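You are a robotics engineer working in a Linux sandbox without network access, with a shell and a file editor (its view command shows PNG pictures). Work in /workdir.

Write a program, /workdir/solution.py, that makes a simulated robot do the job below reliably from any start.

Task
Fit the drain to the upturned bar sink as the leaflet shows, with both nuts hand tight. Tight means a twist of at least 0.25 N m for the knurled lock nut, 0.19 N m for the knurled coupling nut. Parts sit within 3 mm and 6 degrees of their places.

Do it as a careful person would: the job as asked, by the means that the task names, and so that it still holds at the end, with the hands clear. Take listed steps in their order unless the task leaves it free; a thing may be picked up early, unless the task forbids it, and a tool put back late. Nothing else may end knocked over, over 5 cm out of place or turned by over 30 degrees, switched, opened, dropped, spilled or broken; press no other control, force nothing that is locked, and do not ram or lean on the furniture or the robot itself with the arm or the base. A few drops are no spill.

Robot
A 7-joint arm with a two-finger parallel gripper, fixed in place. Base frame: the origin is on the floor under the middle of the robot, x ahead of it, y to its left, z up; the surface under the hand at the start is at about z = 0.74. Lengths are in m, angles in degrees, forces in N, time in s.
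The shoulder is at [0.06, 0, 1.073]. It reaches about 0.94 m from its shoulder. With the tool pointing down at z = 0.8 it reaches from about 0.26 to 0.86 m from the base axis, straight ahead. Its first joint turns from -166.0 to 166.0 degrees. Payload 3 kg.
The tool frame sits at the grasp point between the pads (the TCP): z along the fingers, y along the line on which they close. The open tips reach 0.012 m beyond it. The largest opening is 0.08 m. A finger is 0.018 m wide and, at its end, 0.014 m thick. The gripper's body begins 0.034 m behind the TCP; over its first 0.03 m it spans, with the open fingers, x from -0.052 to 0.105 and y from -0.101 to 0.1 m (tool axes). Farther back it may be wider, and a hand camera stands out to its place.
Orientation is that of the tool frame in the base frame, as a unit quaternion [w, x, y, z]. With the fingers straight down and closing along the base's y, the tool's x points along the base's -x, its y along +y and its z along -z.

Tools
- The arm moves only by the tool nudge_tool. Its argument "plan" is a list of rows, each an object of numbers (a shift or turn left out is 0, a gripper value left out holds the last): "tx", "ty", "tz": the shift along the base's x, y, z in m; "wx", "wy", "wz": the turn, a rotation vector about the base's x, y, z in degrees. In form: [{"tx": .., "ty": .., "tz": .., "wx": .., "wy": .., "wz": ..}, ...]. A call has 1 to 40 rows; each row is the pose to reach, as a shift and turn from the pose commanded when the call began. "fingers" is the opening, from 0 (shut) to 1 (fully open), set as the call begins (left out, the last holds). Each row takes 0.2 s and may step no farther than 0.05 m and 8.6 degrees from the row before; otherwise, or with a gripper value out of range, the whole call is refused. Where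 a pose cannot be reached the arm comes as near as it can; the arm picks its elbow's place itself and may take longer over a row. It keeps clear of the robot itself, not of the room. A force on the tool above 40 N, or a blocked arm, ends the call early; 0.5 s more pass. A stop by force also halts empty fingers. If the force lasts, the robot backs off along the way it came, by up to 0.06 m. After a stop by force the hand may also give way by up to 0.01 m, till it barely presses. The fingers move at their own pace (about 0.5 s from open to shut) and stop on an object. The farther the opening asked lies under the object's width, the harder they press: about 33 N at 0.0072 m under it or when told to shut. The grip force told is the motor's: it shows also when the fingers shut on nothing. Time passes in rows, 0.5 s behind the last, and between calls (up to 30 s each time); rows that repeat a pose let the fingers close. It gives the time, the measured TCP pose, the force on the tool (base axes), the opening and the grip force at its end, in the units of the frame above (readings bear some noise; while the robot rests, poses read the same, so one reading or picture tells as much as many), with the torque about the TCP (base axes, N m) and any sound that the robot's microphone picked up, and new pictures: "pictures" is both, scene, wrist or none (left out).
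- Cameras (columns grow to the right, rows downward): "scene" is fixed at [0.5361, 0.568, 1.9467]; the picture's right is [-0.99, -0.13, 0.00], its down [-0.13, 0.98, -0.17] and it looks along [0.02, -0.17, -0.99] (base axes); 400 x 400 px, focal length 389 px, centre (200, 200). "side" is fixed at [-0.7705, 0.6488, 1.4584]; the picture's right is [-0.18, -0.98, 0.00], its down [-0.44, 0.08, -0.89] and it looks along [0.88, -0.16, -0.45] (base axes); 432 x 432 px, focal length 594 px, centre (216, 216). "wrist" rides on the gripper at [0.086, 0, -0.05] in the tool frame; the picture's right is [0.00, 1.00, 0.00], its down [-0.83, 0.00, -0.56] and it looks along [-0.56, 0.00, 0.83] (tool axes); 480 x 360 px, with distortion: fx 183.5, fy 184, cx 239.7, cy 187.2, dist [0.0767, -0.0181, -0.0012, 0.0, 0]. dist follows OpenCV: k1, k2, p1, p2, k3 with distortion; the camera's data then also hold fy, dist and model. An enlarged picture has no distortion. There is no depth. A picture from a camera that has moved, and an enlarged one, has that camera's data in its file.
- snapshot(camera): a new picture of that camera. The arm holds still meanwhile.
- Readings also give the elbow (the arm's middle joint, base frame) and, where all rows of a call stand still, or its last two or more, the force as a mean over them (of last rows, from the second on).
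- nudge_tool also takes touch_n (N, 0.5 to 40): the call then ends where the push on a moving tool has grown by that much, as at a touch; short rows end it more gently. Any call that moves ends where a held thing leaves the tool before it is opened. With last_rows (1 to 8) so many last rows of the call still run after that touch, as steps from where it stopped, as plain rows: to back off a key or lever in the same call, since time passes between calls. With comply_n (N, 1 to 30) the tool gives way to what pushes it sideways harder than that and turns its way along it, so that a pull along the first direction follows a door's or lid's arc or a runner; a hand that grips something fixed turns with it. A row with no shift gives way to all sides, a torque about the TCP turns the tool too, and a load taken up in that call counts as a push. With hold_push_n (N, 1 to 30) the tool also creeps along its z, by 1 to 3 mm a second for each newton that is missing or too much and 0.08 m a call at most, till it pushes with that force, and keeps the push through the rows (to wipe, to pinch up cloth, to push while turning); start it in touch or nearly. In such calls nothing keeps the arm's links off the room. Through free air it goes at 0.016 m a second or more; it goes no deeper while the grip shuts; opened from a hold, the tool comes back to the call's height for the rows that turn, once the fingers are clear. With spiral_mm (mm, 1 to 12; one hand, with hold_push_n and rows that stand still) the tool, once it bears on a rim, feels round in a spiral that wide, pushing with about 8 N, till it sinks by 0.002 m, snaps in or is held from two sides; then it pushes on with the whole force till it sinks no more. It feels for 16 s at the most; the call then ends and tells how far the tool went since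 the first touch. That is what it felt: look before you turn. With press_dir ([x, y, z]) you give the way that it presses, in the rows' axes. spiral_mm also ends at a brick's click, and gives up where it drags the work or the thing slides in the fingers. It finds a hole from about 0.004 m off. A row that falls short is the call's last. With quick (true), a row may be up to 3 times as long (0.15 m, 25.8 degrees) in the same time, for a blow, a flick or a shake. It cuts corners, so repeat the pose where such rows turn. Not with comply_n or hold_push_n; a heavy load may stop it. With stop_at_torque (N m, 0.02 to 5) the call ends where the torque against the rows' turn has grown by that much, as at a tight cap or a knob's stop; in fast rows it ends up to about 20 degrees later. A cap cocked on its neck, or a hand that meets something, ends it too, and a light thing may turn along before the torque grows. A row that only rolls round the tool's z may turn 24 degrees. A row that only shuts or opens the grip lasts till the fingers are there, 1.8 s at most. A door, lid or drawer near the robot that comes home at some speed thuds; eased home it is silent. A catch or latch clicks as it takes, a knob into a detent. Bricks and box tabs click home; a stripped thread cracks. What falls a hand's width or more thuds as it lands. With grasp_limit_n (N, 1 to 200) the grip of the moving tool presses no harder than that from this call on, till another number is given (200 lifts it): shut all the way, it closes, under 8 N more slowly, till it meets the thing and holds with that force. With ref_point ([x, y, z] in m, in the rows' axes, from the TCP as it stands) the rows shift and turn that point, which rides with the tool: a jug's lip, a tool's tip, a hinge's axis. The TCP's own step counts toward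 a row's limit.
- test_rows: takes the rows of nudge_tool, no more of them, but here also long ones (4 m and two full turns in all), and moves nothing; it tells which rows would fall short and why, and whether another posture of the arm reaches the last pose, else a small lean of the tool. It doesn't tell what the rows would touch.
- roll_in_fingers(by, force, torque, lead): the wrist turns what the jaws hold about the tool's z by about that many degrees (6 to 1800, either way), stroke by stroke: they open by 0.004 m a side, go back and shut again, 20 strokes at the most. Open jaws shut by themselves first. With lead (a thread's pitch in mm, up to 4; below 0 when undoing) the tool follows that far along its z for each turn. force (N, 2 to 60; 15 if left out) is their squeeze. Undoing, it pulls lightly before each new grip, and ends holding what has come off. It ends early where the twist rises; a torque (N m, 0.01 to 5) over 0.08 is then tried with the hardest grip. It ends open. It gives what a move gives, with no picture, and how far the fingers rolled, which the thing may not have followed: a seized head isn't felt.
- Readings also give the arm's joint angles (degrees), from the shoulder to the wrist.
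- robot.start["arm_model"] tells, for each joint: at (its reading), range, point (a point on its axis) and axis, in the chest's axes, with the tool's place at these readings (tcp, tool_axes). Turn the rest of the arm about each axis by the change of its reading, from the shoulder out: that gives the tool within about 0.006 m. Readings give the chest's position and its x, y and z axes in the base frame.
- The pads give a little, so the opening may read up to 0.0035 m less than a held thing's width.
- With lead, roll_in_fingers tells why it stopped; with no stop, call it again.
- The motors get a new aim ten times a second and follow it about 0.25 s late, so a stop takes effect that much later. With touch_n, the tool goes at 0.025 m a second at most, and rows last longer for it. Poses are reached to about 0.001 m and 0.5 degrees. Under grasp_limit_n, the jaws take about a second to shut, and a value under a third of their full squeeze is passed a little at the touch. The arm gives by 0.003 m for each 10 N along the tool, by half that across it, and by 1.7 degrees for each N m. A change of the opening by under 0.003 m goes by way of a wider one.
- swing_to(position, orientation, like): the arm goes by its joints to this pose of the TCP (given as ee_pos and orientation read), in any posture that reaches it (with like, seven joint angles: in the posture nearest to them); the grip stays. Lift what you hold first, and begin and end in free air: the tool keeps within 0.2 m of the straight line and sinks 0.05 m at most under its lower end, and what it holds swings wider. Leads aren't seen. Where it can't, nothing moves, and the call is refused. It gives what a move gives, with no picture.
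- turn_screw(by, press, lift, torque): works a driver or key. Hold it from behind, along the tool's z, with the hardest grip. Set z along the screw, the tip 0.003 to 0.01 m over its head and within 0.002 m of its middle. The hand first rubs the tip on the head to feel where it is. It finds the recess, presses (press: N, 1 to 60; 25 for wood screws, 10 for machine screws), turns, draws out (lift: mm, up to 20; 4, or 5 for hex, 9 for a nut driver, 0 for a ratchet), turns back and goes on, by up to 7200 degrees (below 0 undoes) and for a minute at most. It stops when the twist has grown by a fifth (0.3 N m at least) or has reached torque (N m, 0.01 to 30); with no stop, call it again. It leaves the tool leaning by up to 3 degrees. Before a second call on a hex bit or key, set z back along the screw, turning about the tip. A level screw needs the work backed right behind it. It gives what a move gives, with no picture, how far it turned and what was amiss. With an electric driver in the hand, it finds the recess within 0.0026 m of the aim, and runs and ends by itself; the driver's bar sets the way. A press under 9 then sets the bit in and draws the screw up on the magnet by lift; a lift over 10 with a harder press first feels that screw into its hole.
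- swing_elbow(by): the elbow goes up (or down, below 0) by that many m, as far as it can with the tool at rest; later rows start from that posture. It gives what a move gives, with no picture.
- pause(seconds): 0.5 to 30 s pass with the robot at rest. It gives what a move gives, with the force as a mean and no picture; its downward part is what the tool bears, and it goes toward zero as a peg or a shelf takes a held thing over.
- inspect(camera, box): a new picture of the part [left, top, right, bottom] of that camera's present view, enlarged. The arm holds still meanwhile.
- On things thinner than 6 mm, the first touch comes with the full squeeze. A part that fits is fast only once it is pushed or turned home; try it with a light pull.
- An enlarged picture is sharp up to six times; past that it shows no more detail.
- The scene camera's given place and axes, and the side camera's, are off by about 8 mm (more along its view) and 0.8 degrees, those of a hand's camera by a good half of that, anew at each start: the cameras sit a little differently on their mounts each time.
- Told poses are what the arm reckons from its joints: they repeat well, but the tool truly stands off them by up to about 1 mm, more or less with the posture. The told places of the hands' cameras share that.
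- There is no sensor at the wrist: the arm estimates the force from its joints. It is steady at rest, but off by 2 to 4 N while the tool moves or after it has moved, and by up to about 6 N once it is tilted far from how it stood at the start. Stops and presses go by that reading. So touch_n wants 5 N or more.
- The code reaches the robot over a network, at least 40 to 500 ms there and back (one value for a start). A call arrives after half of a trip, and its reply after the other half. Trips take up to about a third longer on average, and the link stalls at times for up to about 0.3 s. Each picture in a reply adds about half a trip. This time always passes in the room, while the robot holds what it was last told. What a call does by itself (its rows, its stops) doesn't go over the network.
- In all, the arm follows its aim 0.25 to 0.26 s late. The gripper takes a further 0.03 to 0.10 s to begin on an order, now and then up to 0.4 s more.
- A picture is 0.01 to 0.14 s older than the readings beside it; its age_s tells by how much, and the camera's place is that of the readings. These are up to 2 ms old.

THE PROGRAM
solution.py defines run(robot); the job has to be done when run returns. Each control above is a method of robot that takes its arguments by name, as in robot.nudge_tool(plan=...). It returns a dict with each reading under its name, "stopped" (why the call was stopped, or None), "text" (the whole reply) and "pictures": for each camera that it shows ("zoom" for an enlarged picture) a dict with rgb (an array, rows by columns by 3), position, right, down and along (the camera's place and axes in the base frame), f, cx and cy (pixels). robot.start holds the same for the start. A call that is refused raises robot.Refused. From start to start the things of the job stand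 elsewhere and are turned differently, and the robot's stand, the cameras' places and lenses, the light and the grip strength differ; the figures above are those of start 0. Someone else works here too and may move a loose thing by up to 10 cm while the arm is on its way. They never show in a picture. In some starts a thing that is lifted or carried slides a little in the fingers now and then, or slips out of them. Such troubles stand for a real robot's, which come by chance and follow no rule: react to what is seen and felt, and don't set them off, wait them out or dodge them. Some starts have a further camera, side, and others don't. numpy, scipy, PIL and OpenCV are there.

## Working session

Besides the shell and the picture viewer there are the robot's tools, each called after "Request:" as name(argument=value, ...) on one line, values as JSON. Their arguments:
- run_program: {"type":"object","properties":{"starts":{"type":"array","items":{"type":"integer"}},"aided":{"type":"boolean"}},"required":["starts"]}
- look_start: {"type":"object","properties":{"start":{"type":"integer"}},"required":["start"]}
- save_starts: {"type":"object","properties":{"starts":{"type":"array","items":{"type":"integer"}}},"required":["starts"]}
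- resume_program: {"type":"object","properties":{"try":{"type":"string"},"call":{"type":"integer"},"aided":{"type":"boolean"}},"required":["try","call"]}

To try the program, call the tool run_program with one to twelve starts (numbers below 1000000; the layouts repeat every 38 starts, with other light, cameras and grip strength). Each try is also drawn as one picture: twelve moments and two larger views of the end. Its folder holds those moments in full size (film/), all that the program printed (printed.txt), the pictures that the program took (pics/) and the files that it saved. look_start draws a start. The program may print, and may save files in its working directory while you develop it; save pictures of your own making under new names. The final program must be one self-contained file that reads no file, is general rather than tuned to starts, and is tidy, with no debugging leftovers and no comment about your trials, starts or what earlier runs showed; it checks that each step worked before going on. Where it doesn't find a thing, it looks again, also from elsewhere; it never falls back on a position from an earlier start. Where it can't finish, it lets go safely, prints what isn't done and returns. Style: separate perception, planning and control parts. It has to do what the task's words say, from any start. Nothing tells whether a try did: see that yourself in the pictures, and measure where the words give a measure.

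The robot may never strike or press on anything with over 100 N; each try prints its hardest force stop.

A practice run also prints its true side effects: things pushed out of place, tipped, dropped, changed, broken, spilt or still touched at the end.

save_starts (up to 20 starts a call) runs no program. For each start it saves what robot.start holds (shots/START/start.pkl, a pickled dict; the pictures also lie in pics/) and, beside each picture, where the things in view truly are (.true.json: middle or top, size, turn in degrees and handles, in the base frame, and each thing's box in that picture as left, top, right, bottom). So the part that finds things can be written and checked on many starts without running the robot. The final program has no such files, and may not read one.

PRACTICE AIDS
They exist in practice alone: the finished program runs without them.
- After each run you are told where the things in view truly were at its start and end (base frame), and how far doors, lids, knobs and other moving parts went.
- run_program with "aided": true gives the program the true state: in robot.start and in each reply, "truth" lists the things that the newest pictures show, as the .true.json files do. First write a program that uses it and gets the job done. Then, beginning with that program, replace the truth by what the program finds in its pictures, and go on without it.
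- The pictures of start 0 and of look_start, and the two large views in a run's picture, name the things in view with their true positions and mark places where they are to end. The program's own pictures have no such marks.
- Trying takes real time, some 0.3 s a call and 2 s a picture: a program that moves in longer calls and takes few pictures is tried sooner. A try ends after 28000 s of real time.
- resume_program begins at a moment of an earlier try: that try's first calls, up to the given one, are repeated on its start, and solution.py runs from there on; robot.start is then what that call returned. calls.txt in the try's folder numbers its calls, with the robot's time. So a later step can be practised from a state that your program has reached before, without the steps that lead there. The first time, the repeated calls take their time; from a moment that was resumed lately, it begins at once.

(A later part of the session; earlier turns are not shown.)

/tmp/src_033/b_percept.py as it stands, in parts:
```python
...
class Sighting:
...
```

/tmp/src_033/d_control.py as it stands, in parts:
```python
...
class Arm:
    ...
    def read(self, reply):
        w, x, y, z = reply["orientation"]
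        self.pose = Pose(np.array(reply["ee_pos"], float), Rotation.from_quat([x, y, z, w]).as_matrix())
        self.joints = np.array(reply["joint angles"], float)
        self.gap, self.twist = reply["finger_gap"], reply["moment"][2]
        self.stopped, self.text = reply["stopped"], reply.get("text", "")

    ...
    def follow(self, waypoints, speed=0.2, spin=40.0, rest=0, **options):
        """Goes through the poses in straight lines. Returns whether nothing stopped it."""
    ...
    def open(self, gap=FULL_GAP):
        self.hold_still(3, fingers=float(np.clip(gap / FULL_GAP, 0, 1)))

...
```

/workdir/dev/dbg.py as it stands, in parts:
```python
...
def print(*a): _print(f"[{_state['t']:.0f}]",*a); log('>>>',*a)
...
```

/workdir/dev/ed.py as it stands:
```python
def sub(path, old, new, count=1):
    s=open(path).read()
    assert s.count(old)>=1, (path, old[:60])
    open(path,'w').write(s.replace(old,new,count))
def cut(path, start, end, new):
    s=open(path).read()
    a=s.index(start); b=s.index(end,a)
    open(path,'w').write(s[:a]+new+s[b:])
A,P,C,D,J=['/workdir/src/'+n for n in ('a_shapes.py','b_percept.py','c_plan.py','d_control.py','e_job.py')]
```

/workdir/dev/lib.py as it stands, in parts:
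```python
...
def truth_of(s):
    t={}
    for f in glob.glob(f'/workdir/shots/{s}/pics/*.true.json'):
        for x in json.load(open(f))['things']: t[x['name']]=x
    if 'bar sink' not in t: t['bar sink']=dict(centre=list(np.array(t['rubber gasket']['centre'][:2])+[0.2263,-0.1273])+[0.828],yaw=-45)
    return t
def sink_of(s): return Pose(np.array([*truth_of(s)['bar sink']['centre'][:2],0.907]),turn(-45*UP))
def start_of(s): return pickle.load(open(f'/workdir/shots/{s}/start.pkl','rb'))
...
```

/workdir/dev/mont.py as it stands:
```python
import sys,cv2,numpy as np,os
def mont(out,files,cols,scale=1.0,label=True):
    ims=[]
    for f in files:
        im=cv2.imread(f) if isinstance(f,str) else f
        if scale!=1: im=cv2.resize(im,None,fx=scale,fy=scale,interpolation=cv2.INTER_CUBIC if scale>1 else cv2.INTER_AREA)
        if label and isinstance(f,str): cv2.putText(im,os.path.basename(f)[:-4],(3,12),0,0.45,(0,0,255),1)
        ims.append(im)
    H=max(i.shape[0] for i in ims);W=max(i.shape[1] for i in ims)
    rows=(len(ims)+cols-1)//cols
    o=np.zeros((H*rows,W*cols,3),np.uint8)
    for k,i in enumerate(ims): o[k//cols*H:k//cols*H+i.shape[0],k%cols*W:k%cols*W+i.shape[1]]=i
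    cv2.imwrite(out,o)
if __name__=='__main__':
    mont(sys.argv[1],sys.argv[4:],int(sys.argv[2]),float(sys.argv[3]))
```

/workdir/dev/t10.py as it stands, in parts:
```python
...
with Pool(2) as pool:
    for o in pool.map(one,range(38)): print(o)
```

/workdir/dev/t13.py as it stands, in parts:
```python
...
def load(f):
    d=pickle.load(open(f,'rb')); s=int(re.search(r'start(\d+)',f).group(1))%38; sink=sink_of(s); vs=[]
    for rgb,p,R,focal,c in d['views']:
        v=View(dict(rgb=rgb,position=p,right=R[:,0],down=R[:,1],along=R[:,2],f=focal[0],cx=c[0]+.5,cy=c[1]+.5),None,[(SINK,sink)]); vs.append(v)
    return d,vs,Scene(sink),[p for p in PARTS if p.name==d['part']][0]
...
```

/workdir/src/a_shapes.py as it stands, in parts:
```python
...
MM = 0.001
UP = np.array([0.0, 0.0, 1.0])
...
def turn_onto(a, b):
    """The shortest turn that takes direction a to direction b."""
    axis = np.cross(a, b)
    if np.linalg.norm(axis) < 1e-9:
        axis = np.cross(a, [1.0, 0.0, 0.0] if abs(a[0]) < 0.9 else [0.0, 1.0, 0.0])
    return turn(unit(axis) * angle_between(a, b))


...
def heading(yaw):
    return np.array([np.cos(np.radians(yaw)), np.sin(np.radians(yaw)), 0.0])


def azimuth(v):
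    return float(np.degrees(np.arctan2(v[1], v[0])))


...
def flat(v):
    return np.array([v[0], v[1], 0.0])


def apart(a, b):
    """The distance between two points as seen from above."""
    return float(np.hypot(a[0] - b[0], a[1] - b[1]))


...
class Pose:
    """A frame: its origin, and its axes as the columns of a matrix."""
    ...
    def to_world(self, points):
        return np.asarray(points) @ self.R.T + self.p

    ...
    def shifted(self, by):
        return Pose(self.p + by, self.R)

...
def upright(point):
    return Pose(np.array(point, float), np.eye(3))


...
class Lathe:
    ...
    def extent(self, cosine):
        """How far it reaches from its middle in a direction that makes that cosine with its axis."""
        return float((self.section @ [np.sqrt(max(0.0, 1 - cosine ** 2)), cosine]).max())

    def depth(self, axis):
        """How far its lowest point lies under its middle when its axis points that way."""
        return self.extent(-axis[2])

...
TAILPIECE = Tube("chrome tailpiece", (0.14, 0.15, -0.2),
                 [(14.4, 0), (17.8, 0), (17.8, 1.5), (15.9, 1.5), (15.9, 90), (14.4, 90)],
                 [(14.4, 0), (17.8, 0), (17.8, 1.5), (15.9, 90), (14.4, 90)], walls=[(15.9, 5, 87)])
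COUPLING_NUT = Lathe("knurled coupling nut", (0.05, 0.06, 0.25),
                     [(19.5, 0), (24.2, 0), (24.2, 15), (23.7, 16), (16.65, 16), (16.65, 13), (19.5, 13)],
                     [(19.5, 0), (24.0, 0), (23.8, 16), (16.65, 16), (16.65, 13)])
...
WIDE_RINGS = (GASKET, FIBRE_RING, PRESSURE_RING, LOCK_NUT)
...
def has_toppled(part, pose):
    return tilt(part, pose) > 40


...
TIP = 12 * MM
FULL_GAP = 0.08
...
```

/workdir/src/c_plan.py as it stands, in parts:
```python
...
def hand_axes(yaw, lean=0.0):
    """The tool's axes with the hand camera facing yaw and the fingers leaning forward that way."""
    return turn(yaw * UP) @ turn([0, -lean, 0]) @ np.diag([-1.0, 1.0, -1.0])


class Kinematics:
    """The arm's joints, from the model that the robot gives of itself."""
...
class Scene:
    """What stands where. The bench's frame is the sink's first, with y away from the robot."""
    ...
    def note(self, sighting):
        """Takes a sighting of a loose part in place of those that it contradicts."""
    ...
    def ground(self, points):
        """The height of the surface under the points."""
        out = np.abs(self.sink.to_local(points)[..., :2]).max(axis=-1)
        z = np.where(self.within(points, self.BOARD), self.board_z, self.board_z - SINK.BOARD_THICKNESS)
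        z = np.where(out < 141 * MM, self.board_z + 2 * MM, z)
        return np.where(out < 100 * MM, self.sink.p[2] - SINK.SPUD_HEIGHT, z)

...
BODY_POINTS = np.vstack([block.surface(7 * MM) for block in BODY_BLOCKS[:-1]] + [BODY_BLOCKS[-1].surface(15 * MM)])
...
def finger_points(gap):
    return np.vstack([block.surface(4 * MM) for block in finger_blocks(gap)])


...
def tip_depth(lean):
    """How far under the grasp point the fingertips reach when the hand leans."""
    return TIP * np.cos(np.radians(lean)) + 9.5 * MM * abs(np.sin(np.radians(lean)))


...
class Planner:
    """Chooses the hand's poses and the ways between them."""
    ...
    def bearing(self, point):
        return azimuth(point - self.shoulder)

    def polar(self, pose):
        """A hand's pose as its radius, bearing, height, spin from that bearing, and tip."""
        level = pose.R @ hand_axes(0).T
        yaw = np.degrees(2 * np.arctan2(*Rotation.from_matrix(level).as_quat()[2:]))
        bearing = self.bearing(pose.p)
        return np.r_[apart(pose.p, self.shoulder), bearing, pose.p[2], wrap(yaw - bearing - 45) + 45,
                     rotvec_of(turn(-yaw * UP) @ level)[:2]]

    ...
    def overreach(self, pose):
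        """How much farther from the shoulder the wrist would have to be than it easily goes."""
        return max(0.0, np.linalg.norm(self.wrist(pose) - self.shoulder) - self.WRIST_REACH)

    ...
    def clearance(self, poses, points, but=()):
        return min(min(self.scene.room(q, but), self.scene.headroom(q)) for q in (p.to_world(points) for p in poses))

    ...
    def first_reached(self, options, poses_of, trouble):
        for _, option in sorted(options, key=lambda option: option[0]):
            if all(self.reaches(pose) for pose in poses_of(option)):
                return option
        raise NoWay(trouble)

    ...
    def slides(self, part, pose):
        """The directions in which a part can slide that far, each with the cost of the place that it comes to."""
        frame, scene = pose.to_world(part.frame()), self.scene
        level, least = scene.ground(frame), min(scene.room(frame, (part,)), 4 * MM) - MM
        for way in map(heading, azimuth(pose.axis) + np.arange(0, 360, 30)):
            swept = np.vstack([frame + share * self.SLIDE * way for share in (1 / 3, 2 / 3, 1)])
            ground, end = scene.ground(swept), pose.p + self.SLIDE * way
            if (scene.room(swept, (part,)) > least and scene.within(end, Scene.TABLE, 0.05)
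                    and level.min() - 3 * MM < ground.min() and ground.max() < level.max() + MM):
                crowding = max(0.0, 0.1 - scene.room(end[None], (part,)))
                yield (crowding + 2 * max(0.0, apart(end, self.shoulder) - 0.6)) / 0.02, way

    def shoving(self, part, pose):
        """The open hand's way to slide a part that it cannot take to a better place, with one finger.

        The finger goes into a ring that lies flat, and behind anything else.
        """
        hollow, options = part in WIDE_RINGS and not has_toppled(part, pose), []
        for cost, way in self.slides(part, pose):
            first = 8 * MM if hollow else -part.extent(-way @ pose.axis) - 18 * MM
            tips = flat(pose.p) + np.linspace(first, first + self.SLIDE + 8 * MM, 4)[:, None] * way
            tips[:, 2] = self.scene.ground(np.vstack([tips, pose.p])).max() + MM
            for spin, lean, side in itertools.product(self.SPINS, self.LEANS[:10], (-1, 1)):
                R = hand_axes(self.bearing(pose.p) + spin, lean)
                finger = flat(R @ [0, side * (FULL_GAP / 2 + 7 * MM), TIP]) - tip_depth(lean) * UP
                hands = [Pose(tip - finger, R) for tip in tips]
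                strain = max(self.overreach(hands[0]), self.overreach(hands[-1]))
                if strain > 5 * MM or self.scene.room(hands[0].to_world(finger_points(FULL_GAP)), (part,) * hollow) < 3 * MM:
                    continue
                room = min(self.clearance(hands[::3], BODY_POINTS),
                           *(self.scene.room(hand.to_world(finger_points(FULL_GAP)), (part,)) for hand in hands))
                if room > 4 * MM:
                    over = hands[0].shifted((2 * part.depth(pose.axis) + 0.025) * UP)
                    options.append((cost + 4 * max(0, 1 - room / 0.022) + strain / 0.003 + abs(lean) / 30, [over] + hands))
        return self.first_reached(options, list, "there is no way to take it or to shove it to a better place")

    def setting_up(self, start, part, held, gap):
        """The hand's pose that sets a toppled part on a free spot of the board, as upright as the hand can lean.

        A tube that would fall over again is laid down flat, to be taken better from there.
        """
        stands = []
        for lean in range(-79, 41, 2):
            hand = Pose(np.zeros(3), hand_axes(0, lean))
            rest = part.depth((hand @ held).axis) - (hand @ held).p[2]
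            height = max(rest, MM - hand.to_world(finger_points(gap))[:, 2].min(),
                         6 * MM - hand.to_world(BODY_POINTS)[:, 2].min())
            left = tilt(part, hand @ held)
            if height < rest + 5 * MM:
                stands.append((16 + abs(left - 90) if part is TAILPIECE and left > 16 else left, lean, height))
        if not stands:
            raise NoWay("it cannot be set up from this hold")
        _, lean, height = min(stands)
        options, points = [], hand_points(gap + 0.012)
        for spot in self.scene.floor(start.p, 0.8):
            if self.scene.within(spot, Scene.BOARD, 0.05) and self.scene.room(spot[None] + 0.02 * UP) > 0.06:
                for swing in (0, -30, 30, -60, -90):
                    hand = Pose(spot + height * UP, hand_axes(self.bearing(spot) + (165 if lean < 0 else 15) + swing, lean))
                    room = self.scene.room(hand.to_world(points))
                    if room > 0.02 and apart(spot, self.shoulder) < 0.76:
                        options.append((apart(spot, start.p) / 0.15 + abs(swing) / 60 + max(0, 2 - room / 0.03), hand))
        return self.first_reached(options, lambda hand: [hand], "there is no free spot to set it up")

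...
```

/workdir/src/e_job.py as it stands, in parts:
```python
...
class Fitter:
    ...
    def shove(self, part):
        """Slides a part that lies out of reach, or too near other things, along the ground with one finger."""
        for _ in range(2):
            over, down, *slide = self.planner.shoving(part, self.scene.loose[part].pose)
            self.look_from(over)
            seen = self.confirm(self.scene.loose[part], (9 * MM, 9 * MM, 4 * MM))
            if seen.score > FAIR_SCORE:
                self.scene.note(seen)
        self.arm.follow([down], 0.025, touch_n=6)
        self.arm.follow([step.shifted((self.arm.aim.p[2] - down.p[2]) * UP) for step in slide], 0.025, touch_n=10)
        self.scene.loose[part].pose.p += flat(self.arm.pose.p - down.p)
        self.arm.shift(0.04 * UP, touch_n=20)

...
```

Request:
run_program(starts=[3,2], aided=true)

```text
start 3: the program ran to its end; ended at 1489 s after 585 calls; force stops 0; side effects: none; picture: runs/034_start3/film.png
truly, at the start (base frame, m): rubber gasket middle [0.166, 0.477, 0.759], turned -45.0 degrees; fibre friction ring middle [0.103, 0.569, 0.758], turned -45.0 degrees; pressure ring middle [0.274, 0.682, 0.753], turned -134.0 degrees; flanged washer middle [0.67, 0.251, 0.758], turned -10.0 degrees; chrome tailpiece middle [0.534, 0.042, 0.794], turned -160.0 degrees; knurled lock nut middle [0.252, 0.53, 0.755], turned -125.0 degrees; knurled coupling nut middle [0.657, 0.115, 0.757], turned 90.0 degrees; bar sink middle [0.392, 0.35, 0.828], turned -45.0 degrees; drain job board middle [0.385, 0.343, 0.749], turned -45.0 degrees
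truly, at the end (base frame, m): rubber gasket middle [0.166, 0.477, 0.759], turned -45.0 degrees; fibre friction ring middle [0.103, 0.569, 0.758], turned -45.0 degrees; pressure ring middle [0.274, 0.682, 0.753], turned -134.0 degrees; flanged washer middle [0.391, 0.35, 0.908], turned -98.0 degrees; chrome tailpiece middle [0.505, 0.262, 0.767], turned 122.0 degrees; knurled lock nut middle [0.252, 0.53, 0.755], turned -125.0 degrees; knurled coupling nut middle [0.657, 0.115, 0.757], turned 90.0 degrees; bar sink middle [0.391, 0.35, 0.828], turned -45.0 degrees; drain job board middle [0.385, 0.343, 0.749], turned -45.0 degrees; drain leaflet middle [0.823, 0.456, 0.873], turned -38.0 degrees
[101] The flanged washer: forced drop.
[148] The flanged washer: forced drop.
[212] OK flanged washer
[244] The chrome tailpiece: it slipped out of the fingers.
[410] The chrome tailpiece: forced drop.
[1488] FAILED chrome tailpiece the chrome tailpiece could not be fitted

start 2: the program ran to its end; ended at 1115 s after 467 calls; force stops 0; side effects: none; picture: runs/034_start2/film.png
truly, at the start (base frame, m): rubber gasket middle [0.237, 0.619, 0.759], turned -45.0 degrees; fibre friction ring middle [0.173, 0.711, 0.758], turned -45.0 degrees; pressure ring middle [0.344, 0.661, 0.753], turned 138.0 degrees; flanged washer middle [0.769, 0.231, 0.758], turned 88.0 degrees; chrome tailpiece middle [0.621, 0.148, 0.794], turned 93.0 degrees; knurled lock nut middle [0.294, 0.791, 0.755], turned -71.0 degrees; knurled coupling nut middle [0.682, 0.442, 0.757], turned -70.0 degrees; bar sink middle [0.463, 0.491, 0.828], turned -45.0 degrees; drain job board middle [0.456, 0.484, 0.749], turned -45.0 degrees
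truly, at the end (base frame, m): rubber gasket middle [0.237, 0.619, 0.759], turned -45.0 degrees; fibre friction ring middle [0.173, 0.711, 0.758], turned -45.0 degrees; pressure ring middle [0.344, 0.661, 0.753], turned 138.0 degrees; flanged washer middle [0.464, 0.492, 0.908], turned 154.0 degrees; chrome tailpiece middle [0.464, 0.492, 0.954], turned 83.0 degrees; knurled lock nut middle [0.294, 0.791, 0.755], turned -71.0 degrees; knurled coupling nut middle [0.463, 0.491, 0.915], turned -35.0 degrees; bar sink middle [0.463, 0.491, 0.828], turned -45.0 degrees; drain job board middle [0.456, 0.484, 0.749], turned -45.0 degrees; drain leaflet middle [0.84, 0.536, 0.873], turned -50.0 degrees
[117] The flanged washer: forced drop.
[178] The flanged washer: forced drop.
[245] OK flanged washer
[292] The chrome tailpiece: forced drop.
[468] The chrome tailpiece: forced drop.
[663] The chrome tailpiece: forced drop.
[804] OK chrome tailpiece
[844] The knurled coupling nut: forced drop.
[900] The knurled coupling nut: forced drop.
[1114] OK knurled coupling nut
```

```bash
cd /workdir; G='DROPPED\|>>>\|STUDY\|setting_up\|shoving\|  grasp\|check_hold [0-9.]*s held'; echo START2; grep -a "$G" runs/034_start2/log.txt | cut -c1-190
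```

```text
START2
  grasp 0.9s polar [746.4  18.1 772.8  30.    0.    0. ] open 42 body 39
  grasp 0.9s polar [745.8  18.  773.   30.    0.    0. ] open 42 body 39
  check_hold 0.8s held [-0.5  0.4 14.9] [  0.4  -0.4 -57.3]
DROPPED flanged washer ([0.482, 0.4, 0.868], 0)
>>> The flanged washer: forced drop.
  #[15, 16] STUDY 3.8s at [464.5 393.5 859.2] scale 2.3 flanged washer fit 0.61 col 1.00 p[481.6 400.5 868.5] tilt 0.4 err[-0.4  0.5  0.5] ttilt 0
  grasp 1.1s polar [581.6  43.5 883.   30.    0.    0. ] open 42 body 36
  grasp 1.1s polar [581.6  43.5 883.1  30.    0.    0. ] open 42 body 37
  check_hold 0.9s held [-0.  -0.  14.5] [  0.3  -0.6 -57.3]
DROPPED flanged washer ([0.432, 0.42, 0.868], 0)
>>> The flanged washer: forced drop.
  #[23, 24] STUDY 4.0s at [451.5 415.4 859.2] scale 2.2 flanged washer fit 0.61 col 1.00 p[431.8 420.6 868.7] tilt 0.1 err[-0.2  0.6  0.7] ttilt 0
  grasp 1.1s polar [561.4  48.5 883.2  30.    0.    0. ] open 42 body 34
  grasp 1.0s polar [561.4  48.5 883.3  30.    0.    0. ] open 42 body 34
  check_hold 0.7s held [-0.1  0.4 14.8] [  0.4  -0.3 -57.3]
>>> OK flanged washer
  grasp 1.2s polar [579.9  14.9 818.2  30.    0.    0. ] open 46 body 12
  grasp 1.2s polar [580.6  14.9 817.3  30.    0.    0. ] open 46 body 12
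  check_hold 0.9s held [ 0.2  0.2 22.4] [ -0.   -0.2 -57.3]
DROPPED chrome tailpiece ([0.636, 0.346, 0.766], 91)
>>> The chrome tailpiece: forced drop.
  #[43, 44] STUDY 9.0s at [676.  340.8 749.2] scale 1.4 chrome tailpiece fit 0.17 col 1.00 p[681.5 381.3 791.4] tilt 124.4 err[45.5 35.3 25.4] ttilt 91
  #[48, 49] STUDY 9.0s at [644.5 354.6 749.2] scale 1.5 chrome tailpiece fit 0.43 col 1.00 p[636.1 346.9 764.6] tilt 90.9 err[ 0.1  0.9 -1.4] ttilt 91
  grasp 0.8s polar [668.6  31.3 764.6 -38.4  -0.   -8. ] open 48 body 12
  grasp 0.8s polar [668.2  31.3 766.3 -38.6  -0.   -8. ] open 48 body 12
  check_hold 0.7s held [-4.6  0.6  0.5] [56.9  0.1 -6.9]
  setting_up 0.2s polar [594.5  15.  800.  135.   -0.   79. ] tilt 4
  #[54, 55] STUDY 9.1s at [634.2 153.2 749.2] scale 1.3 chrome tailpiece fit 0.41 col 1.00 p[632.4 155.8 794.5] tilt 0.2 err[-0.6  0.8  0.5] ttilt 0
  grasp 1.0s polar [593.3  15.2 817.5  30.    0.    0. ] open 46 body 12
  grasp 1.0s polar [593.4  15.2 817.6  30.    0.    0. ] open 46 body 12
  check_hold 0.9s held [ 0.1  0.3 22.7] [  0.   -0.2 -57.3]
DROPPED chrome tailpiece ([0.678, 0.322, 0.766], 91)
>>> The chrome tailpiece: forced drop.
  #[64, 65] STUDY 9.0s at [696.1 339.4 749.2] scale 1.4 chrome tailpiece fit 0.33 col 1.00 p[677.7 322.2 764.6] tilt 91.6 err[-0.3  0.2 -1.4] ttilt 91
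  #[69, 70] STUDY 9.1s at [704.  348.5 749.2] scale 1.4 chrome tailpiece fit 0.28 col 1.00 p[678.  322.2 764.4] tilt 92.9 err[-0.   0.2 -1.6] ttilt 91
  #[71, 72] STUDY 9.2s at [662.6 338.8 749.2] scale 1.4 chrome tailpiece fit 0.41 col 1.00 p[677.9 322.3 765.1] tilt 91.6 err[-0.1  0.3 -0.9] ttilt 91
  grasp 0.7s polar [674.7  27.1 764.4  15.2   0.   -8. ] open 48 body 16
  grasp 0.8s polar [674.   27.1 766.2  15.    0.   -8. ] open 48 body 16
  check_hold 0.7s held [-22.8   0.8   2. ] [56.8 -0.3 -7.2]
  setting_up 0.2s polar [594.5  15.  818.1 135.   -0.   79. ] tilt 4
  #[81, 82] STUDY 8.9s at [632.7 153.8 749.2] scale 1.3 chrome tailpiece fit 0.43 col 1.00 p[631.1 156.7 794.5] tilt 0.1 err[0.1 0.7 0.5] ttilt 0
  grasp 1.2s polar [592.2  15.4 817.5  30.    0.    0. ] open 46 body 12
  grasp 1.3s polar [592.7  15.4 817.5  30.    0.    0. ] open 46 body 12
  check_hold 0.8s held [ 0.3  0.1 22.3] [ -0.    0.1 -57.3]
DROPPED chrome tailpiece ([0.532, 0.499, 0.876], 91)
>>> The chrome tailpiece: forced drop.
  #[91, 92] STUDY 8.5s at [524.8 519.8 859.5] scale 1.6 chrome tailpiece fit 0.40 col 1.00 p[532.  499.2 876.4] tilt 91.6 err[0.  0.2 0.4] ttilt 91
  grasp 0.6s polar [676.3  44.9 875.7  62.9   0.  -22. ] open 48 body 12
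  grasp 0.6s polar [675.4  44.9 876.2  62.9   0.  -22. ] open 48 body 12
  check_hold 0.9s held [-25.2   0.3   9.9] [ 53.6   0.2 -20.3]
  setting_up 0.3s polar [594.5  15.  821.4 135.    0.   69. ] tilt 0
  #[98, 99] STUDY 9.0s at [635.3 153.3 749.2] scale 1.3 chrome tailpiece fit 0.42 col 1.00 p[635.4 154.  794.6] tilt 0.3 err[-0.6  0.   0.6] ttilt 0
  grasp 1.3s polar [595.6  15.  817.6  30.    0.    0. ] open 46 body 12
  grasp 1.1s polar [596.1  15.  817.2  30.    0.    0. ] open 46 body 12
  check_hold 1.0s held [ 0.8  0.3 22.1] [ -0.   -0.3 -57.3]
>>> OK chrome tailpiece
  grasp 0.7s polar [763.6  35.4 764.4 -15.    0.    0. ] open 62 body 21
  grasp 0.6s polar [763.8  35.4 764.1 -15.    0.    0. ] open 62 body 21
  check_hold 0.8s held [0.4 0.6 6.4] [ -0.3   0.  -57.3]
DROPPED knurled coupling nut ([0.494, 0.427, 0.867], 0)
>>> The knurled coupling nut: forced drop.
  #[115, 116] STUDY 4.8s at [515.2 425.4 859.1] scale 2.3 knurled coupling nut fit 0.57 col 1.00 p[493.5 428.  868. ] tilt 0.6 err[-0.5  1.   1. ] ttilt 0
  grasp 0.9s polar [609.2  44.6 877.7  60.    0.  -22. ] open 62 body 26
  grasp 0.8s polar [609.3  44.7 877.   60.    0.  -22. ] open 62 body 26
  check_hold 0.9s held [ 3.7 -0.   8.1] [-21.6  -0.  -53.1]
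DROPPED knurled coupling nut ([0.63, 0.26, 0.757], 180)
>>> The knurled coupling nut: forced drop.
  #[120, 121] STUDY 4.6s at [618.2 226.6 749.2] scale 1.9 knurled coupling nut fit 0.61 col 1.00 p[630.2 260.4 757.1] tilt 179.5 err[0.2 0.4 0.1] ttilt 180
  grasp 1.2s polar [626.9  24.6 766.8 -15.    0.  -22. ] open 62 body 13
  grasp 1.1s polar [626.5  24.5 766.7 -15.    0.  -22. ] open 62 body 13
  check_hold 1.0s held [ 1.3  0.7 10.3] [21.7 -0.2 53. ]
  setting_up 0.2s polar [594.1  15.  778.8 135.   -0.   65. ] tilt 93
  #[126, 127] STUDY 4.5s at [641.9 147.9 749.2] scale 1.8 knurled coupling nut fit 0.48 col 1.00 p[645.3 157.3 773.4] tilt 90.4 err[-0.7  0.3  0.4] ttilt 90
  grasp 0.3s polar [606.1  15.  773.4 -44.4   0.   54. ] open 64 body 13
  grasp 0.3s polar [606.8  15.  774.  -44.7  -0.   54. ] open 64 body 13
  check_hold 1.0s held [-2.4  0.5  1. ] [-33.6  -0.1 -46.4]
  setting_up 0.1s polar [594.1  15.  765.6  15.   -0.  -25. ] tilt 11
  #[135, 136] STUDY 5.4s at [635.8 154.8 749.2] scale 1.8 knurled coupling nut fit 0.63 col 1.00 p[636.8 148.8 758.1] tilt 0.5 err[-0.2  0.8  1.1] ttilt 0
  grasp 1.1s polar [595.7  14.5 765.1  30.    0.    0. ] open 62 body 33
  grasp 1.2s polar [595.7  14.5 764.7  30.    0.    0. ] open 62 body 33
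  check_hold 0.9s held [-0.6  0.   7. ] [  0.2  -0.3 -57.3]
>>> OK knurled coupling nut
```

```bash
cd /workdir && G='DROPPED\|>>>\|STUDY\|setting_up\|shoving\|  grasp\|check_hold [0-9.]*s held'; echo START3; grep -a "$G" runs/034_start3/log.txt | cut -c1-190 | head -70
```

```text
START3
  grasp 0.8s polar [659.7  22.4 772.6  30.    0.    0. ] open 42 body 39
  grasp 0.9s polar [659.4  22.4 772.8  30.    0.    0. ] open 42 body 39
  check_hold 0.6s held [ 0.4 -0.  14.2] [  0.4   0.1 -57.3]
DROPPED flanged washer ([0.452, 0.324, 0.868], 0)
>>> The flanged washer: forced drop.
  #[18, 19] STUDY 3.7s at [457.3 335.4 858.9] scale 2.2 flanged washer fit 0.65 col 1.00 p[451.7 323.9 868.4] tilt 0.2 err[-0.3 -0.1  0.4] ttilt 0
  grasp 1.3s polar [508.3  39.6 882.9 105.    0.   -0. ] open 42 body 26
  grasp 1.2s polar [508.2  39.6 882.8 105.    0.   -0. ] open 42 body 26
  check_hold 0.6s held [ 0.  -0.4 14.6] [  0.3   0.6 -57.3]
DROPPED flanged washer ([0.545, 0.089, 0.758], 0)
>>> The flanged washer: forced drop.
  #[23, 24] STUDY 3.7s at [560.1  89.6 748.9] scale 1.8 flanged washer fit 0.67 col 1.00 p[544.7  89.4 758.5] tilt 0.2 err[-0.3  0.4  0.5] ttilt 0
  grasp 0.8s polar [492.9  10.5 774.2  30.    0.    8. ] open 42 body 8
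  grasp 0.9s polar [492.9  10.4 774.2  30.    0.    8. ] open 42 body 8
  check_hold 1.0s held [-2.7 -0.  15.4] [  8.3   0.2 -56.7]
>>> OK flanged washer
  grasp 1.5s polar [476.3   5.  817.3  30.    0.    0. ] open 46 body 12
  grasp 1.3s polar [476.3   5.1 816.8  30.    0.    0. ] open 46 body 12
  check_hold 0.8s held [ 0.2 -0.  22.4] [  0.5   0.3 -57.3]
>>> The chrome tailpiece: it slipped out of the fingers.
  #[41, 42] STUDY 9.0s at [475.  169.  748.9] scale 1.4 chrome tailpiece fit 0.21 col 1.00 p[484.6 140.4 798. ] tilt 40.1 err[25.6 69.4 32. ] ttilt 92
  #[46, 47] STUDY 9.0s at [462.5  79.5 748.9] scale 1.3 chrome tailpiece fit 0.39 col 1.00 p[458.9  70.5 764.4] tilt 91.6 err[-0.1 -0.5 -1.6] ttilt 92
  grasp 1.0s polar [388.2   7.8 763.8  43.8   0.   -8. ] open 48 body 16
  grasp 1.0s polar [387.8   7.8 765.3  43.6   0.   -8. ] open 48 body 16
  check_hold 0.6s held [-23.8  -0.1   2.2] [57.   0.1 -6.1]
  setting_up 0.1s polar [501.5   1.2 819.1  75.    0.   79. ] tilt 5
  #[54, 55] STUDY 8.5s at [561.2  12.3 748.9] scale 1.3 chrome tailpiece fit 0.43 col 1.00 p[562.4  15.2 794.1] tilt 0.2 err[-0.6  0.2  0.1] ttilt 0
  grasp 1.0s polar [502.6   1.7 817.1  30.    0.    0. ] open 46 body 12
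  grasp 1.3s polar [503.1   1.8 816.9  30.    0.    0. ] open 46 body 12
  check_hold 0.6s held [ 1.   0.3 23.3] [  0.2  -0.3 -57.3]
DROPPED chrome tailpiece ([0.505, 0.262, 0.767], 90)
>>> The chrome tailpiece: forced drop.
  #[62, 63] STUDY 9.1s at [587.3 184.8 748.9] scale 1.4 chrome tailpiece fit 0.10 col 1.00 p[532.7 154.4 788.3] tilt 48.4 err[  27.7 -107.6   21.3] ttilt 90
  #[67, 68] STUDY 8.3s at [532.4 285.3 748.9] scale 1.5 chrome tailpiece fit 0.46 col 1.00 p[504.7 261.4 766.9] tilt 90.2 err[-0.3 -0.6 -0.1] ttilt 90
  shoving 4.6s polar [ 534.    34.1  871.7 -108.7    0.     0. ] slide [ 60.1 -31.9   0. ]
  shoving 3.0s polar [ 532.4   34.   871.7 -108.8    0.     0. ] slide [ 60.5 -31.1   0. ]
  #[72, 73] STUDY 9.2s at [568.6 225.8 748.9] scale 1.4 chrome tailpiece fit 0.13 col 1.00 p[508.5 253.3 787.4] tilt 61.5 err[ 3.5 -8.7 20.4] ttilt 90
  #[77, 78] STUDY 8.8s at [532.4 285.3 748.9] scale 1.5 chrome tailpiece fit 0.47 col 1.00 p[504.6 261.8 766.8] tilt 90.1 err[-0.4 -0.2 -0.2] ttilt 90
  shoving 4.6s polar [ 534.1   34.2  871.7 -108.7    0.     0. ] slide [ 60.1 -31.9   0. ]
  shoving 6.6s polar [ 533.5   34.3  871.7 -108.6    0.     0. ] slide [ 60.3 -31.3   0. ]
  #[82, 83] STUDY 9.1s at [564.1 230.9 748.9] scale 1.4 chrome tailpiece fit 0.28 col 1.00 p[505.  261.4 764. ] tilt 91.5 err[ 0.  -0.6 -3. ] ttilt 90
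  #[87, 88] STUDY 8.6s at [533.5 286.3 748.9] scale 1.5 chrome tailpiece fit 0.39 col 1.00 p[504.8 261.8 765.9] tilt 90.4 err[-0.2 -0.2 -1.1] ttilt 90
  shoving 4.5s polar [ 534.1   34.1  871.7 -108.7    0.     0. ] slide [ 60.1 -31.7   0. ]
  shoving 3.0s polar [ 533.3   33.7  871.7 -108.6    0.     0. ] slide [ 60.4 -31.2   0. ]
  #[92, 93] STUDY 9.1s at [564.3 231.5 748.9] scale 1.4 chrome tailpiece fit 0.29 col 1.00 p[505.  261.1 764.2] tilt 92.1 err[-0.  -0.9 -2.8] ttilt 90
  #[97, 98] STUDY 8.6s at [532.4 285.3 748.9] scale 1.5 chrome tailpiece fit 0.47 col 1.00 p[504.6 261.9 766.9] tilt 90.2 err[-0.4 -0.1 -0.1] ttilt 90
  shoving 4.3s polar [ 534.2   34.2  871.7 -108.7    0.     0. ] slide [ 60.  -31.9   0. ]
  shoving 4.4s polar [ 533.3   34.   871.7 -108.6    0.     0. ] slide [ 60.5 -31.1   0. ]
  #[102, 103] STUDY 8.4s at [565.7 229.1 748.9] scale 1.4 chrome tailpiece fit 0.30 col 1.00 p[505.2 260.7 764.8] tilt 92.0 err[ 0.2 -1.3 -2.2] ttilt 90
  #[107, 108] STUDY 8.6s at [532.4 285.3 748.9] scale 1.5 chrome tailpiece fit 0.48 col 1.00 p[504.6 261.7 766.4] tilt 90.0 err[-0.4 -0.3 -0.6] ttilt 90
  shoving 4.6s polar [ 534.    34.2  871.7 -108.7    0.     0. ] slide [ 60.1 -31.8   0. ]
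  shoving 4.4s polar [ 532.6   34.3  871.7 -108.8    0.     0. ] slide [ 60.6 -30.9   0. ]
  #[112, 113] STUDY 9.1s at [564.5 231.6 748.9] scale 1.4 chrome tailpiece fit 0.39 col 1.00 p[504.7 261.9 766.6] tilt 90.1 err[-0.3 -0.1 -0.4] ttilt 90
  shoving 4.5s polar [ 534.1   34.2  871.7 -108.7    0.     0. ] slide [ 60.1 -31.8   0. ]
  shoving 4.7s polar [ 534.1   34.2  871.7 -108.7    0.     0. ] slide [ 60.1 -31.8   0. ]
  #[121, 122] STUDY 8.8s at [565.  229.6 748.9] scale 1.4 chrome tailpiece fit 0.31 col 1.00 p[505.1 261.2 764.5] tilt 91.9 err[ 0.1 -0.8 -2.5] ttilt 90
  #[126, 127] STUDY 9.1s at [532.4 285.3 748.9] scale 1.5 chrome tailpiece fit 0.47 col 1.00 p[504.6 261.7 766.7] tilt 90.2 err[-0.4 -0.3 -0.3] ttilt 90
  shoving 4.4s polar [ 534.1   34.1  871.7 -108.7    0.     0. ] slide [ 60.1 -31.9   0. ]
  shoving 4.4s polar [ 533.2   34.2  871.7 -108.6    0.     0. ] slide [ 60.5 -31.1   0. ]
  #[131, 132] STUDY 10.3s at [564.8 231.9 748.9] scale 1.4 chrome tailpiece fit 0.28 col 1.00 p[505.1 260.9 764.4] tilt 91.8 err[ 0.1 -1.1 -2.6] ttilt 90
  #[136, 137] STUDY 9.2s at [532.4 285.3 748.9] scale 1.5 chrome tailpiece fit 0.43 col 1.00 p[504.5 261.7 766.9] tilt 90.1 err[-0.5 -0.3 -0.1] ttilt 90
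  shoving 4.9s polar [ 534.    34.2  871.7 -108.7    0.     0. ] slide [ 60.1 -31.8   0. ]
  shoving 4.3s polar [ 534.    34.2  871.7 -108.7    0.     0. ] slide [ 60.1 -31.8   0. ]
  #[141, 142] STUDY 8.5s at [563.1 231.5 748.9] scale 1.4 chrome tailpiece fit 0.27 col 1.00 p[504.6 262.  764.8] tilt 90.4 err[-0.4  0.  -2.2] ttilt 90
  #[146, 147] STUDY 8.9s at [532.4 285.3 748.9] scale 1.5 chrome tailpiece fit 0.43 col 1.00 p[504.6 261.6 766.8] tilt 90.1 err[-0.4 -0.4 -0.2] ttilt 90
  shoving 4.6s polar [ 534.    34.1  871.7 -108.7    0.     0. ] slide [ 60.1 -31.9   0. ]
  shoving 6.2s polar [ 533.6   34.5  871.7 -108.7    0.     0. ] slide [ 60.4 -31.3   0. ]
  #[151, 152] STUDY 9.2s at [563.  235.1 748.9] scale 1.4 chrome tailpiece fit 0.35 col 1.00 p[504.7 261.9 766.8] tilt 84.8 err[-0.3 -0.1 -0.2] ttilt 90
  #[156, 157] STUDY 8.9s at [531.4 284.2 748.9] scale 1.5 chrome tailpiece fit 0.43 col 1.00 p[504.5 261.6 766.3] tilt 90.3 err[-0.5 -0.4 -0.7] ttilt 90
  shoving 5.0s polar [ 533.9   34.1  871.7 -108.7    0.     0. ] slide [ 60.1 -31.8   0. ]
```

```bash
cd /workdir && python3 dev/mont.py /tmp/m.png 2 1 runs/034_start3/d067_study.jpg runs/034_start3/d068_study.jpg; python3 - <<'E'
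import pickle
d=pickle.load(open('/workdir/runs/034_start3/study067.pkl','rb')); print(d['truth'])
E
```

```text
{'name': 'chrome tailpiece', 'centre': [0.505, 0.262, 0.767], 'size': [0.036, 0.036, 0.09], 'yaw': 122.0, 'tilt': 90, 'foot_top_z': [0.744, 0.79]}
```

View /tmp/m.png

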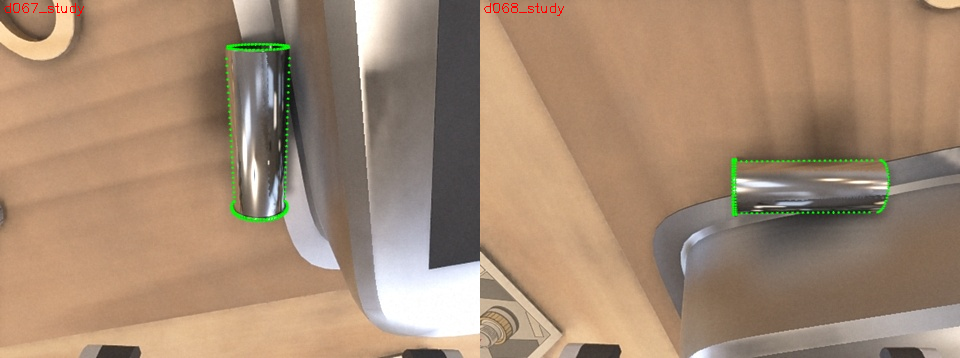

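```bash
cd /workdir && cat > /tmp/e2.py <<'E'
exec(open('/workdir/dev/ed.py').read())
cut(C,'''    def shoving(self, part, pose):''','''    def setting_up(''','''    def shoving(self, part, pose, shunned=()):
        """The open hand's way to slide a part that it cannot take to a better place, with one finger.

        The finger goes into a ring that lies flat, and behind anything else. shunned: hand poses tried before.
        """
        scene, fingers, options = self.scene, finger_points(FULL_GAP), []
        hollow = part in WIDE_RINGS and not has_toppled(part, pose)
        for cost, way in self.slides(part, pose):
            first = 8 * MM if hollow else -part.extent(-way @ pose.axis) - 18 * MM
            tips = flat(pose.p) + np.linspace(first, first + self.SLIDE + 8 * MM, 4)[:, None] * way
            tips[:, 2] = min(scene.ground(np.vstack([tips, pose.p])).max(), pose.p[2]) + MM
            for spin, lean, side in itertools.product(self.SPINS, self.LEANS[:10], (-1, 1)):
                R = hand_axes(self.bearing(pose.p) + spin, lean)
                finger = flat(R @ [0, side * (FULL_GAP / 2 + 7 * MM), TIP]) - tip_depth(lean) * UP
                hands = [Pose(tip - finger, R) for tip in tips]
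                strain = max(self.overreach(hands[0]), self.overreach(hands[-1]))
                if strain > 5 * MM or scene.room(hands[0].to_world(fingers), [part] if hollow else []) < 3 * MM:
                    continue
                room = min(self.clearance(hands[::3], BODY_POINTS),
                           *(scene.room(hand.to_world(fingers), [part]) for hand in hands))
                if room > 4 * MM and self.clearance(hands, fingers, [part]) > -4 * MM:
                    over = hands[0].shifted((2 * part.depth(pose.axis) + 0.025) * UP)
                    tried = sum(apart(over.p, other.p) < 0.02 for other in shunned)
                    options.append((cost + 4 * max(0, 1 - room / 0.022) + strain / 0.003 + abs(lean) / 30 + 3 * tried,
                                    [over] + hands))
        return self.first_reached(options, list, "there is no way to take it or to shove it to a better place")

''')
sub(J,"self.planner.shoving(part, self.scene.loose[part].pose)","self.planner.shoving(part, self.scene.loose[part].pose, self.blocked)")
sub(J,'''        self.arm.follow([down], 0.025, touch_n=6)
''','''        self.blocked.append(over)
        self.arm.follow([down], 0.025, touch_n=6)
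''')
E
python3 /tmp/e2.py && cat > dev/t15.py <<'E'
from lib import *
import time
s=3; st=start_of(s); T=truth_of(s); K=Kinematics(st); sc=Scene(sink_of(s)); P=Planner(K,sc)
part=TAILPIECE
for p in (COUPLING_NUT,): sc.note(Sighting(p,upright(T[p.name]['centre']),1.0))
pose=Pose(np.array([.505,.262,.767]),turn_onto(UP,heading(-148))); sc.loose[part]=Sighting(part,pose,1)
for c,w in P.slides(part,pose): print(round(c,1),w@sc.bench.R)
t=time.time(); w=P.shoving(part,pose); print(time.time()-t,P.polar(w[1]),(w[-1].p-w[1].p)@sc.bench.R)
E
cd dev; python3 t15.py; time python3 t12.py 0,2,3,5,9,11,12,14 5,4 | grep NOWAY; python3 - <<'E'
s=open('/workdir/dev/t10.py').read().replace("range(38)","[1,5,9,15,24,29,33]")
exec(s)
E
```

```text
2.7 [ 0.2924 -0.9563  0.    ]
1.4 [ 0.7314 -0.682   0.    ]
0.7 [ 0.9744 -0.225   0.    ]
0.7 [0.9563 0.2924 0.    ]
1.6 [0.682  0.7314 0.    ]
2.9 [0.225  0.9744 0.    ]
 0  tailpiece  91 board [-39. 209.] r0.85 a-45 NOWAY NOR SHOVE
 2  tailpiece  91 top   [-53. -14.] r0.63 a-78 NOWAY shove [-12.  59.   0.] 2s ok
 2  tailpiece  91 board [ -22. -179.] r0.46 a4 NOWAY shove [60.  4.  0.] 1s shove [60.  4.  0.] 1s ok
 2  tailpiece  91 board [-30. 157.] r0.79 a174 NOWAY NOR SHOVE
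 3  tailpiece  91 board [-102.  190.] r0.68 a112 NOWAY shove [-59.   8.   0.] 3s ok
 5  tailpiece  91 board [-123.  153.] r0.82 a39 NOWAY NOR SHOVE
 9  tailpiece  91 board [  78. -147.] r0.44 a-178 NOWAY shove [60.  2.  0.] 1s ok
 9  tailpiece  91 top   [47. 32.] r0.62 a-55 NOWAY NOR SHOVE
11  tailpiece  91 top   [-15.  45.] r0.56 a-170 NOWAY NOR SHOVE
12  tailpiece  91 board [-158.   47.] r0.69 a-73 NOWAY shove [-17.  57.   0.] 2s ok
14  tailpiece  91 board [161. 135.] r0.63 a39 NOWAY shove [ 38. -47.   0.] 2s ok
 0 ged washer  66 board [  99. -161.] r0.47 a174 NOWAY shove [60. -6.  0.] 1s ok
 2 ged washer  66 board [  21. -143.] r0.49 a30 NOWAY shove [-60.  -0.   0.] 1s shove [-60.  -0.   0.] 1s ok
 2 ged washer 114 board [-47. 145.] r0.78 a164 NOWAY NOR SHOVE
 5 ged washer  66 board [138.  62.] r0.69 a15 NOWAY NOR SHOVE
 5 ged washer 114 board [-144.  201.] r0.87 a126 NOWAY NOR SHOVE
 9 ged washer 114 board [ 73. 146.] r0.73 a75 NOWAY NOR SHOVE
11 ged washer 114 top   [-64. -16.] r0.52 a-68 NOWAY shove [ -9. -59.   0.] 1s ok
12 ged washer 114 board [-98. 148.] r0.76 a-158 NOWAY NOR SHOVE
14 ged washer  66 top   [ -2. -62.] r0.43 a-177 NOWAY shove [-60.  -3.   0.] 1s ok
 1 |  28, 0, -0 o0 b38|   0, 0,  0 o0 b37| DRAW [191.7716  -0.      30.    ] [-0.0589 -0.034   0.    ] b0.010 1s then [ 15.       0.0001 -15.    ]|  45, 0, -8 o0 b19| -60,-0, 38 o0 b20|  45, 0,  0 o0 b12|  30, 0,  0 o0 b33 0,145 z1.04 10,80 z1.04
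 5 |  28, 0, -0 o0 b38|   0, 0,  0 o0 b40|  30, 0, -0 o0 b38| 180,-0, 30 o2 b25|  30, 0,  0 o0 b39|  30, 0,  0 o0 b12|  75, 0, -0 o0 b33 0,145 z1.04 0,70 z1.04
 9 |  28, 0, -0 o0 b38| -15, 0,  0 o0 b40| 180,-0, 30 o0 b28|  30, 0, -0 o0 b35|  30, 0,  0 o0 b39|  45, 0,  0 o0 b12|  15, 0,  0 o0 b20 0,145 z1.04 0,70 z1.04
15 |  28, 0, -0 o0 b38|   0, 0,  0 o0 b40|  30, 0, -8 o0 b31| 150,-0, 30 o0 b22|  30, 0,  0 o0 b39|  30, 0,  0 o0 b12|  30, 0,  0 o0 b33 0,145 z1.04 0,70 z1.04
24 |  28, 0, -0 o0 b38|   0, 0,  0 o0 b40|  15, 0,  0 o0 b25|  -0, 0,-15 o4 b25|  45, 0,  0 o0 b36|  30, 0,  0 o0 b12|   0, 0,  0 o0 b25 0,145 z1.04 0,70 z1.04
29 |  28, 0, -0 o0 b38|   0, 0,  0 o0 b40|  15, 0, -0 o0 b38| 165,-0, 30 o0 b25|  30, 0,  0 o0 b39|  30, 0,  0 o0 b12|  30, 0,  0 o0 b33 0,145 z1.04 0,70 z1.04
33 |  28, 0, -0 o0 b38|   0, 0,  0 o0 b40|  30, 0, -0 o0 b28| 180,-0, 22 o0 b26|  30, 0,  0 o0 b39|  60, 0, -0 o0 b12|  30, 0,  0 o0 b33 0,145 z1.04 10,80 z1.04Traceback (most recent call last):
  File "/workdir/dev/t15.py", line 8, in <module>
    t=time.time(); w=P.shoving(part,pose); print(time.time()-t,P.polar(w[1]),(w[-1].p-w[1].p)@sc.bench.R)
                     ~~~~~~~~~^^^^^^^^^^^
  File "/workdir/src/c_plan.py", line 379, in shoving
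    return self.first_reached(options, list, "there is no way to take it or to shove it to a better place")
           ~~~~~~~~~~~~~~~~~~^^^^^^^^^^^^^^^^^^^^^^^^^^^^^^^^^^^^^^^^^^^^^^^^^^^^^^^^^^^^^^^^^^^^^^^^^^^^^^
  File "/workdir/src/c_plan.py", line 285, in first_reached
    raise NoWay(trouble)
lib.NoWay: there is no way to take it or to shove it to a better place

real	1m8.189s
user	2m11.614s
sys	0m0.121s
```

```bash
cd /workdir && cat > /tmp/e3.py <<'E'
exec(open('/workdir/dev/ed.py').read())
sub(C,"for way in map(heading, azimuth(pose.axis) + np.arange(0, 360, 30)):","for way in map(heading, azimuth(scene.sink.R[:, 0]) + np.arange(0, 360, 30)):")
sub(C,'''        for cost, way in self.slides(part, pose):
            first = 8 * MM if hollow else -part.extent(-way @ pose.axis) - 18 * MM
            tips = flat(pose.p) + np.linspace(first, first + self.SLIDE + 8 * MM, 4)[:, None] * way
''','''        for (cost, way), aside in itertools.product(self.slides(part, pose), [0] if hollow else [0, -9 * MM, 9 * MM]):
            first = 8 * MM if hollow else -part.extent(-way @ pose.axis) - 18 * MM
            tips = flat(pose.p) + aside * np.cross(UP, way) + np.linspace(first, first + self.SLIDE + 8 * MM, 4)[:, None] * way
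            cost += abs(aside) / 0.009
''')
E
python3 /tmp/e3.py; cd dev; python3 t15.py; time python3 t12.py 0,2,3,5,9,11,12,14 5,4 | grep NOWAY; python3 - <<'E'
s=open('/workdir/dev/t10.py').read().replace("range(38)","[1,5]")
exec(s)
E
```

```text
0.6 [1. 0. 0.]
1.0 [0.866 0.5   0.   ]
2.1 [0.5   0.866 0.   ]
3.6 [0. 1. 0.]
3.6 [-0. -1.  0.]
2.1 [ 0.5   -0.866  0.   ]
1.0 [ 0.866 -0.5    0.   ]
3.610051155090332 [  0.5032  27.2844   0.764   93.2132   0.     -15.    ] [-0.     0.068  0.   ]
 0  tailpiece  91 board [-39. 209.] r0.85 a-45 NOWAY NOR SHOVE
 2  tailpiece  91 top   [-53. -14.] r0.63 a-78 NOWAY NOR SHOVE
 2  tailpiece  91 board [ -22. -179.] r0.46 a4 NOWAY NOR SHOVE
 2  tailpiece  91 board [-30. 157.] r0.79 a174 NOWAY NOR SHOVE
 3  tailpiece  91 board [-102.  190.] r0.68 a112 NOWAY shove [-60.   0.   0.] 14s ok
 5  tailpiece  91 board [-123.  153.] r0.82 a39 NOWAY NOR SHOVE
 9  tailpiece  91 board [  78. -147.] r0.44 a-178 NOWAY shove [60.  0.  0.] 4s ok
 9  tailpiece  91 top   [47. 32.] r0.62 a-55 NOWAY NOR SHOVE
11  tailpiece  91 top   [-15.  45.] r0.56 a-170 NOWAY NOR SHOVE
12  tailpiece  91 board [-158.   47.] r0.69 a-73 NOWAY shove [ -0. -60.   0.] 7s shove [-30. -52.   0.] 7s shove [-30. -52.   0.] 18s ok
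14  tailpiece  91 board [161. 135.] r0.63 a39 NOWAY shove [ 30. -52.   0.] 5s ok
 0 ged washer  66 board [  99. -161.] r0.47 a174 NOWAY shove [60. -0.  0.] 5s ok
 2 ged washer  66 board [  21. -143.] r0.49 a30 NOWAY shove [-60.  -0.   0.] 4s shove [-60.  -0.   0.] 4s ok
 2 ged washer 114 board [-47. 145.] r0.78 a164 NOWAY NOR SHOVE
 5 ged washer  66 board [138.  62.] r0.69 a15 NOWAY shove [  0. -60.   0.] 6s shove [  0. -60.   0.] 4s shove [  0. -60.   0.] 5s ok
 5 ged washer 114 board [-144.  201.] r0.87 a126 NOWAY NOR SHOVE
 9 ged washer 114 board [ 73. 146.] r0.73 a75 NOWAY NOR SHOVE
11 ged washer 114 top   [-64. -16.] r0.52 a-68 NOWAY shove [  0. -60.   0.] 8s ok
12 ged washer 114 board [-98. 148.] r0.76 a-158 NOWAY shove [-52. -30.   0.] 6s ok
14 ged washer  66 top   [ -2. -62.] r0.43 a-177 NOWAY shove [-60.  -0.   0.] 8s ok
 1 |  28, 0, -0 o0 b38|   0, 0,  0 o0 b37| DRAW [191.6753  -0.      30.    ] [-0.0657 -0.0176  0.    ] b0.018 1s then [195.      -0.0001  22.    ]|  45, 0, -8 o0 b19| -60,-0, 38 o0 b20|  45, 0,  0 o0 b12|  30, 0,  0 o0 b33 0,145 z1.04 10,80 z1.04
 5 |  28, 0, -0 o0 b38|   0, 0,  0 o0 b40|  30, 0, -0 o0 b38| 180,-0, 30 o2 b25|  30, 0,  0 o0 b39|  30, 0,  0 o0 b12|  75, 0, -0 o0 b33 0,145 z1.04 0,70 z1.04
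real	1m56.277s
user	3m44.294s
sys	0m0.114s
```

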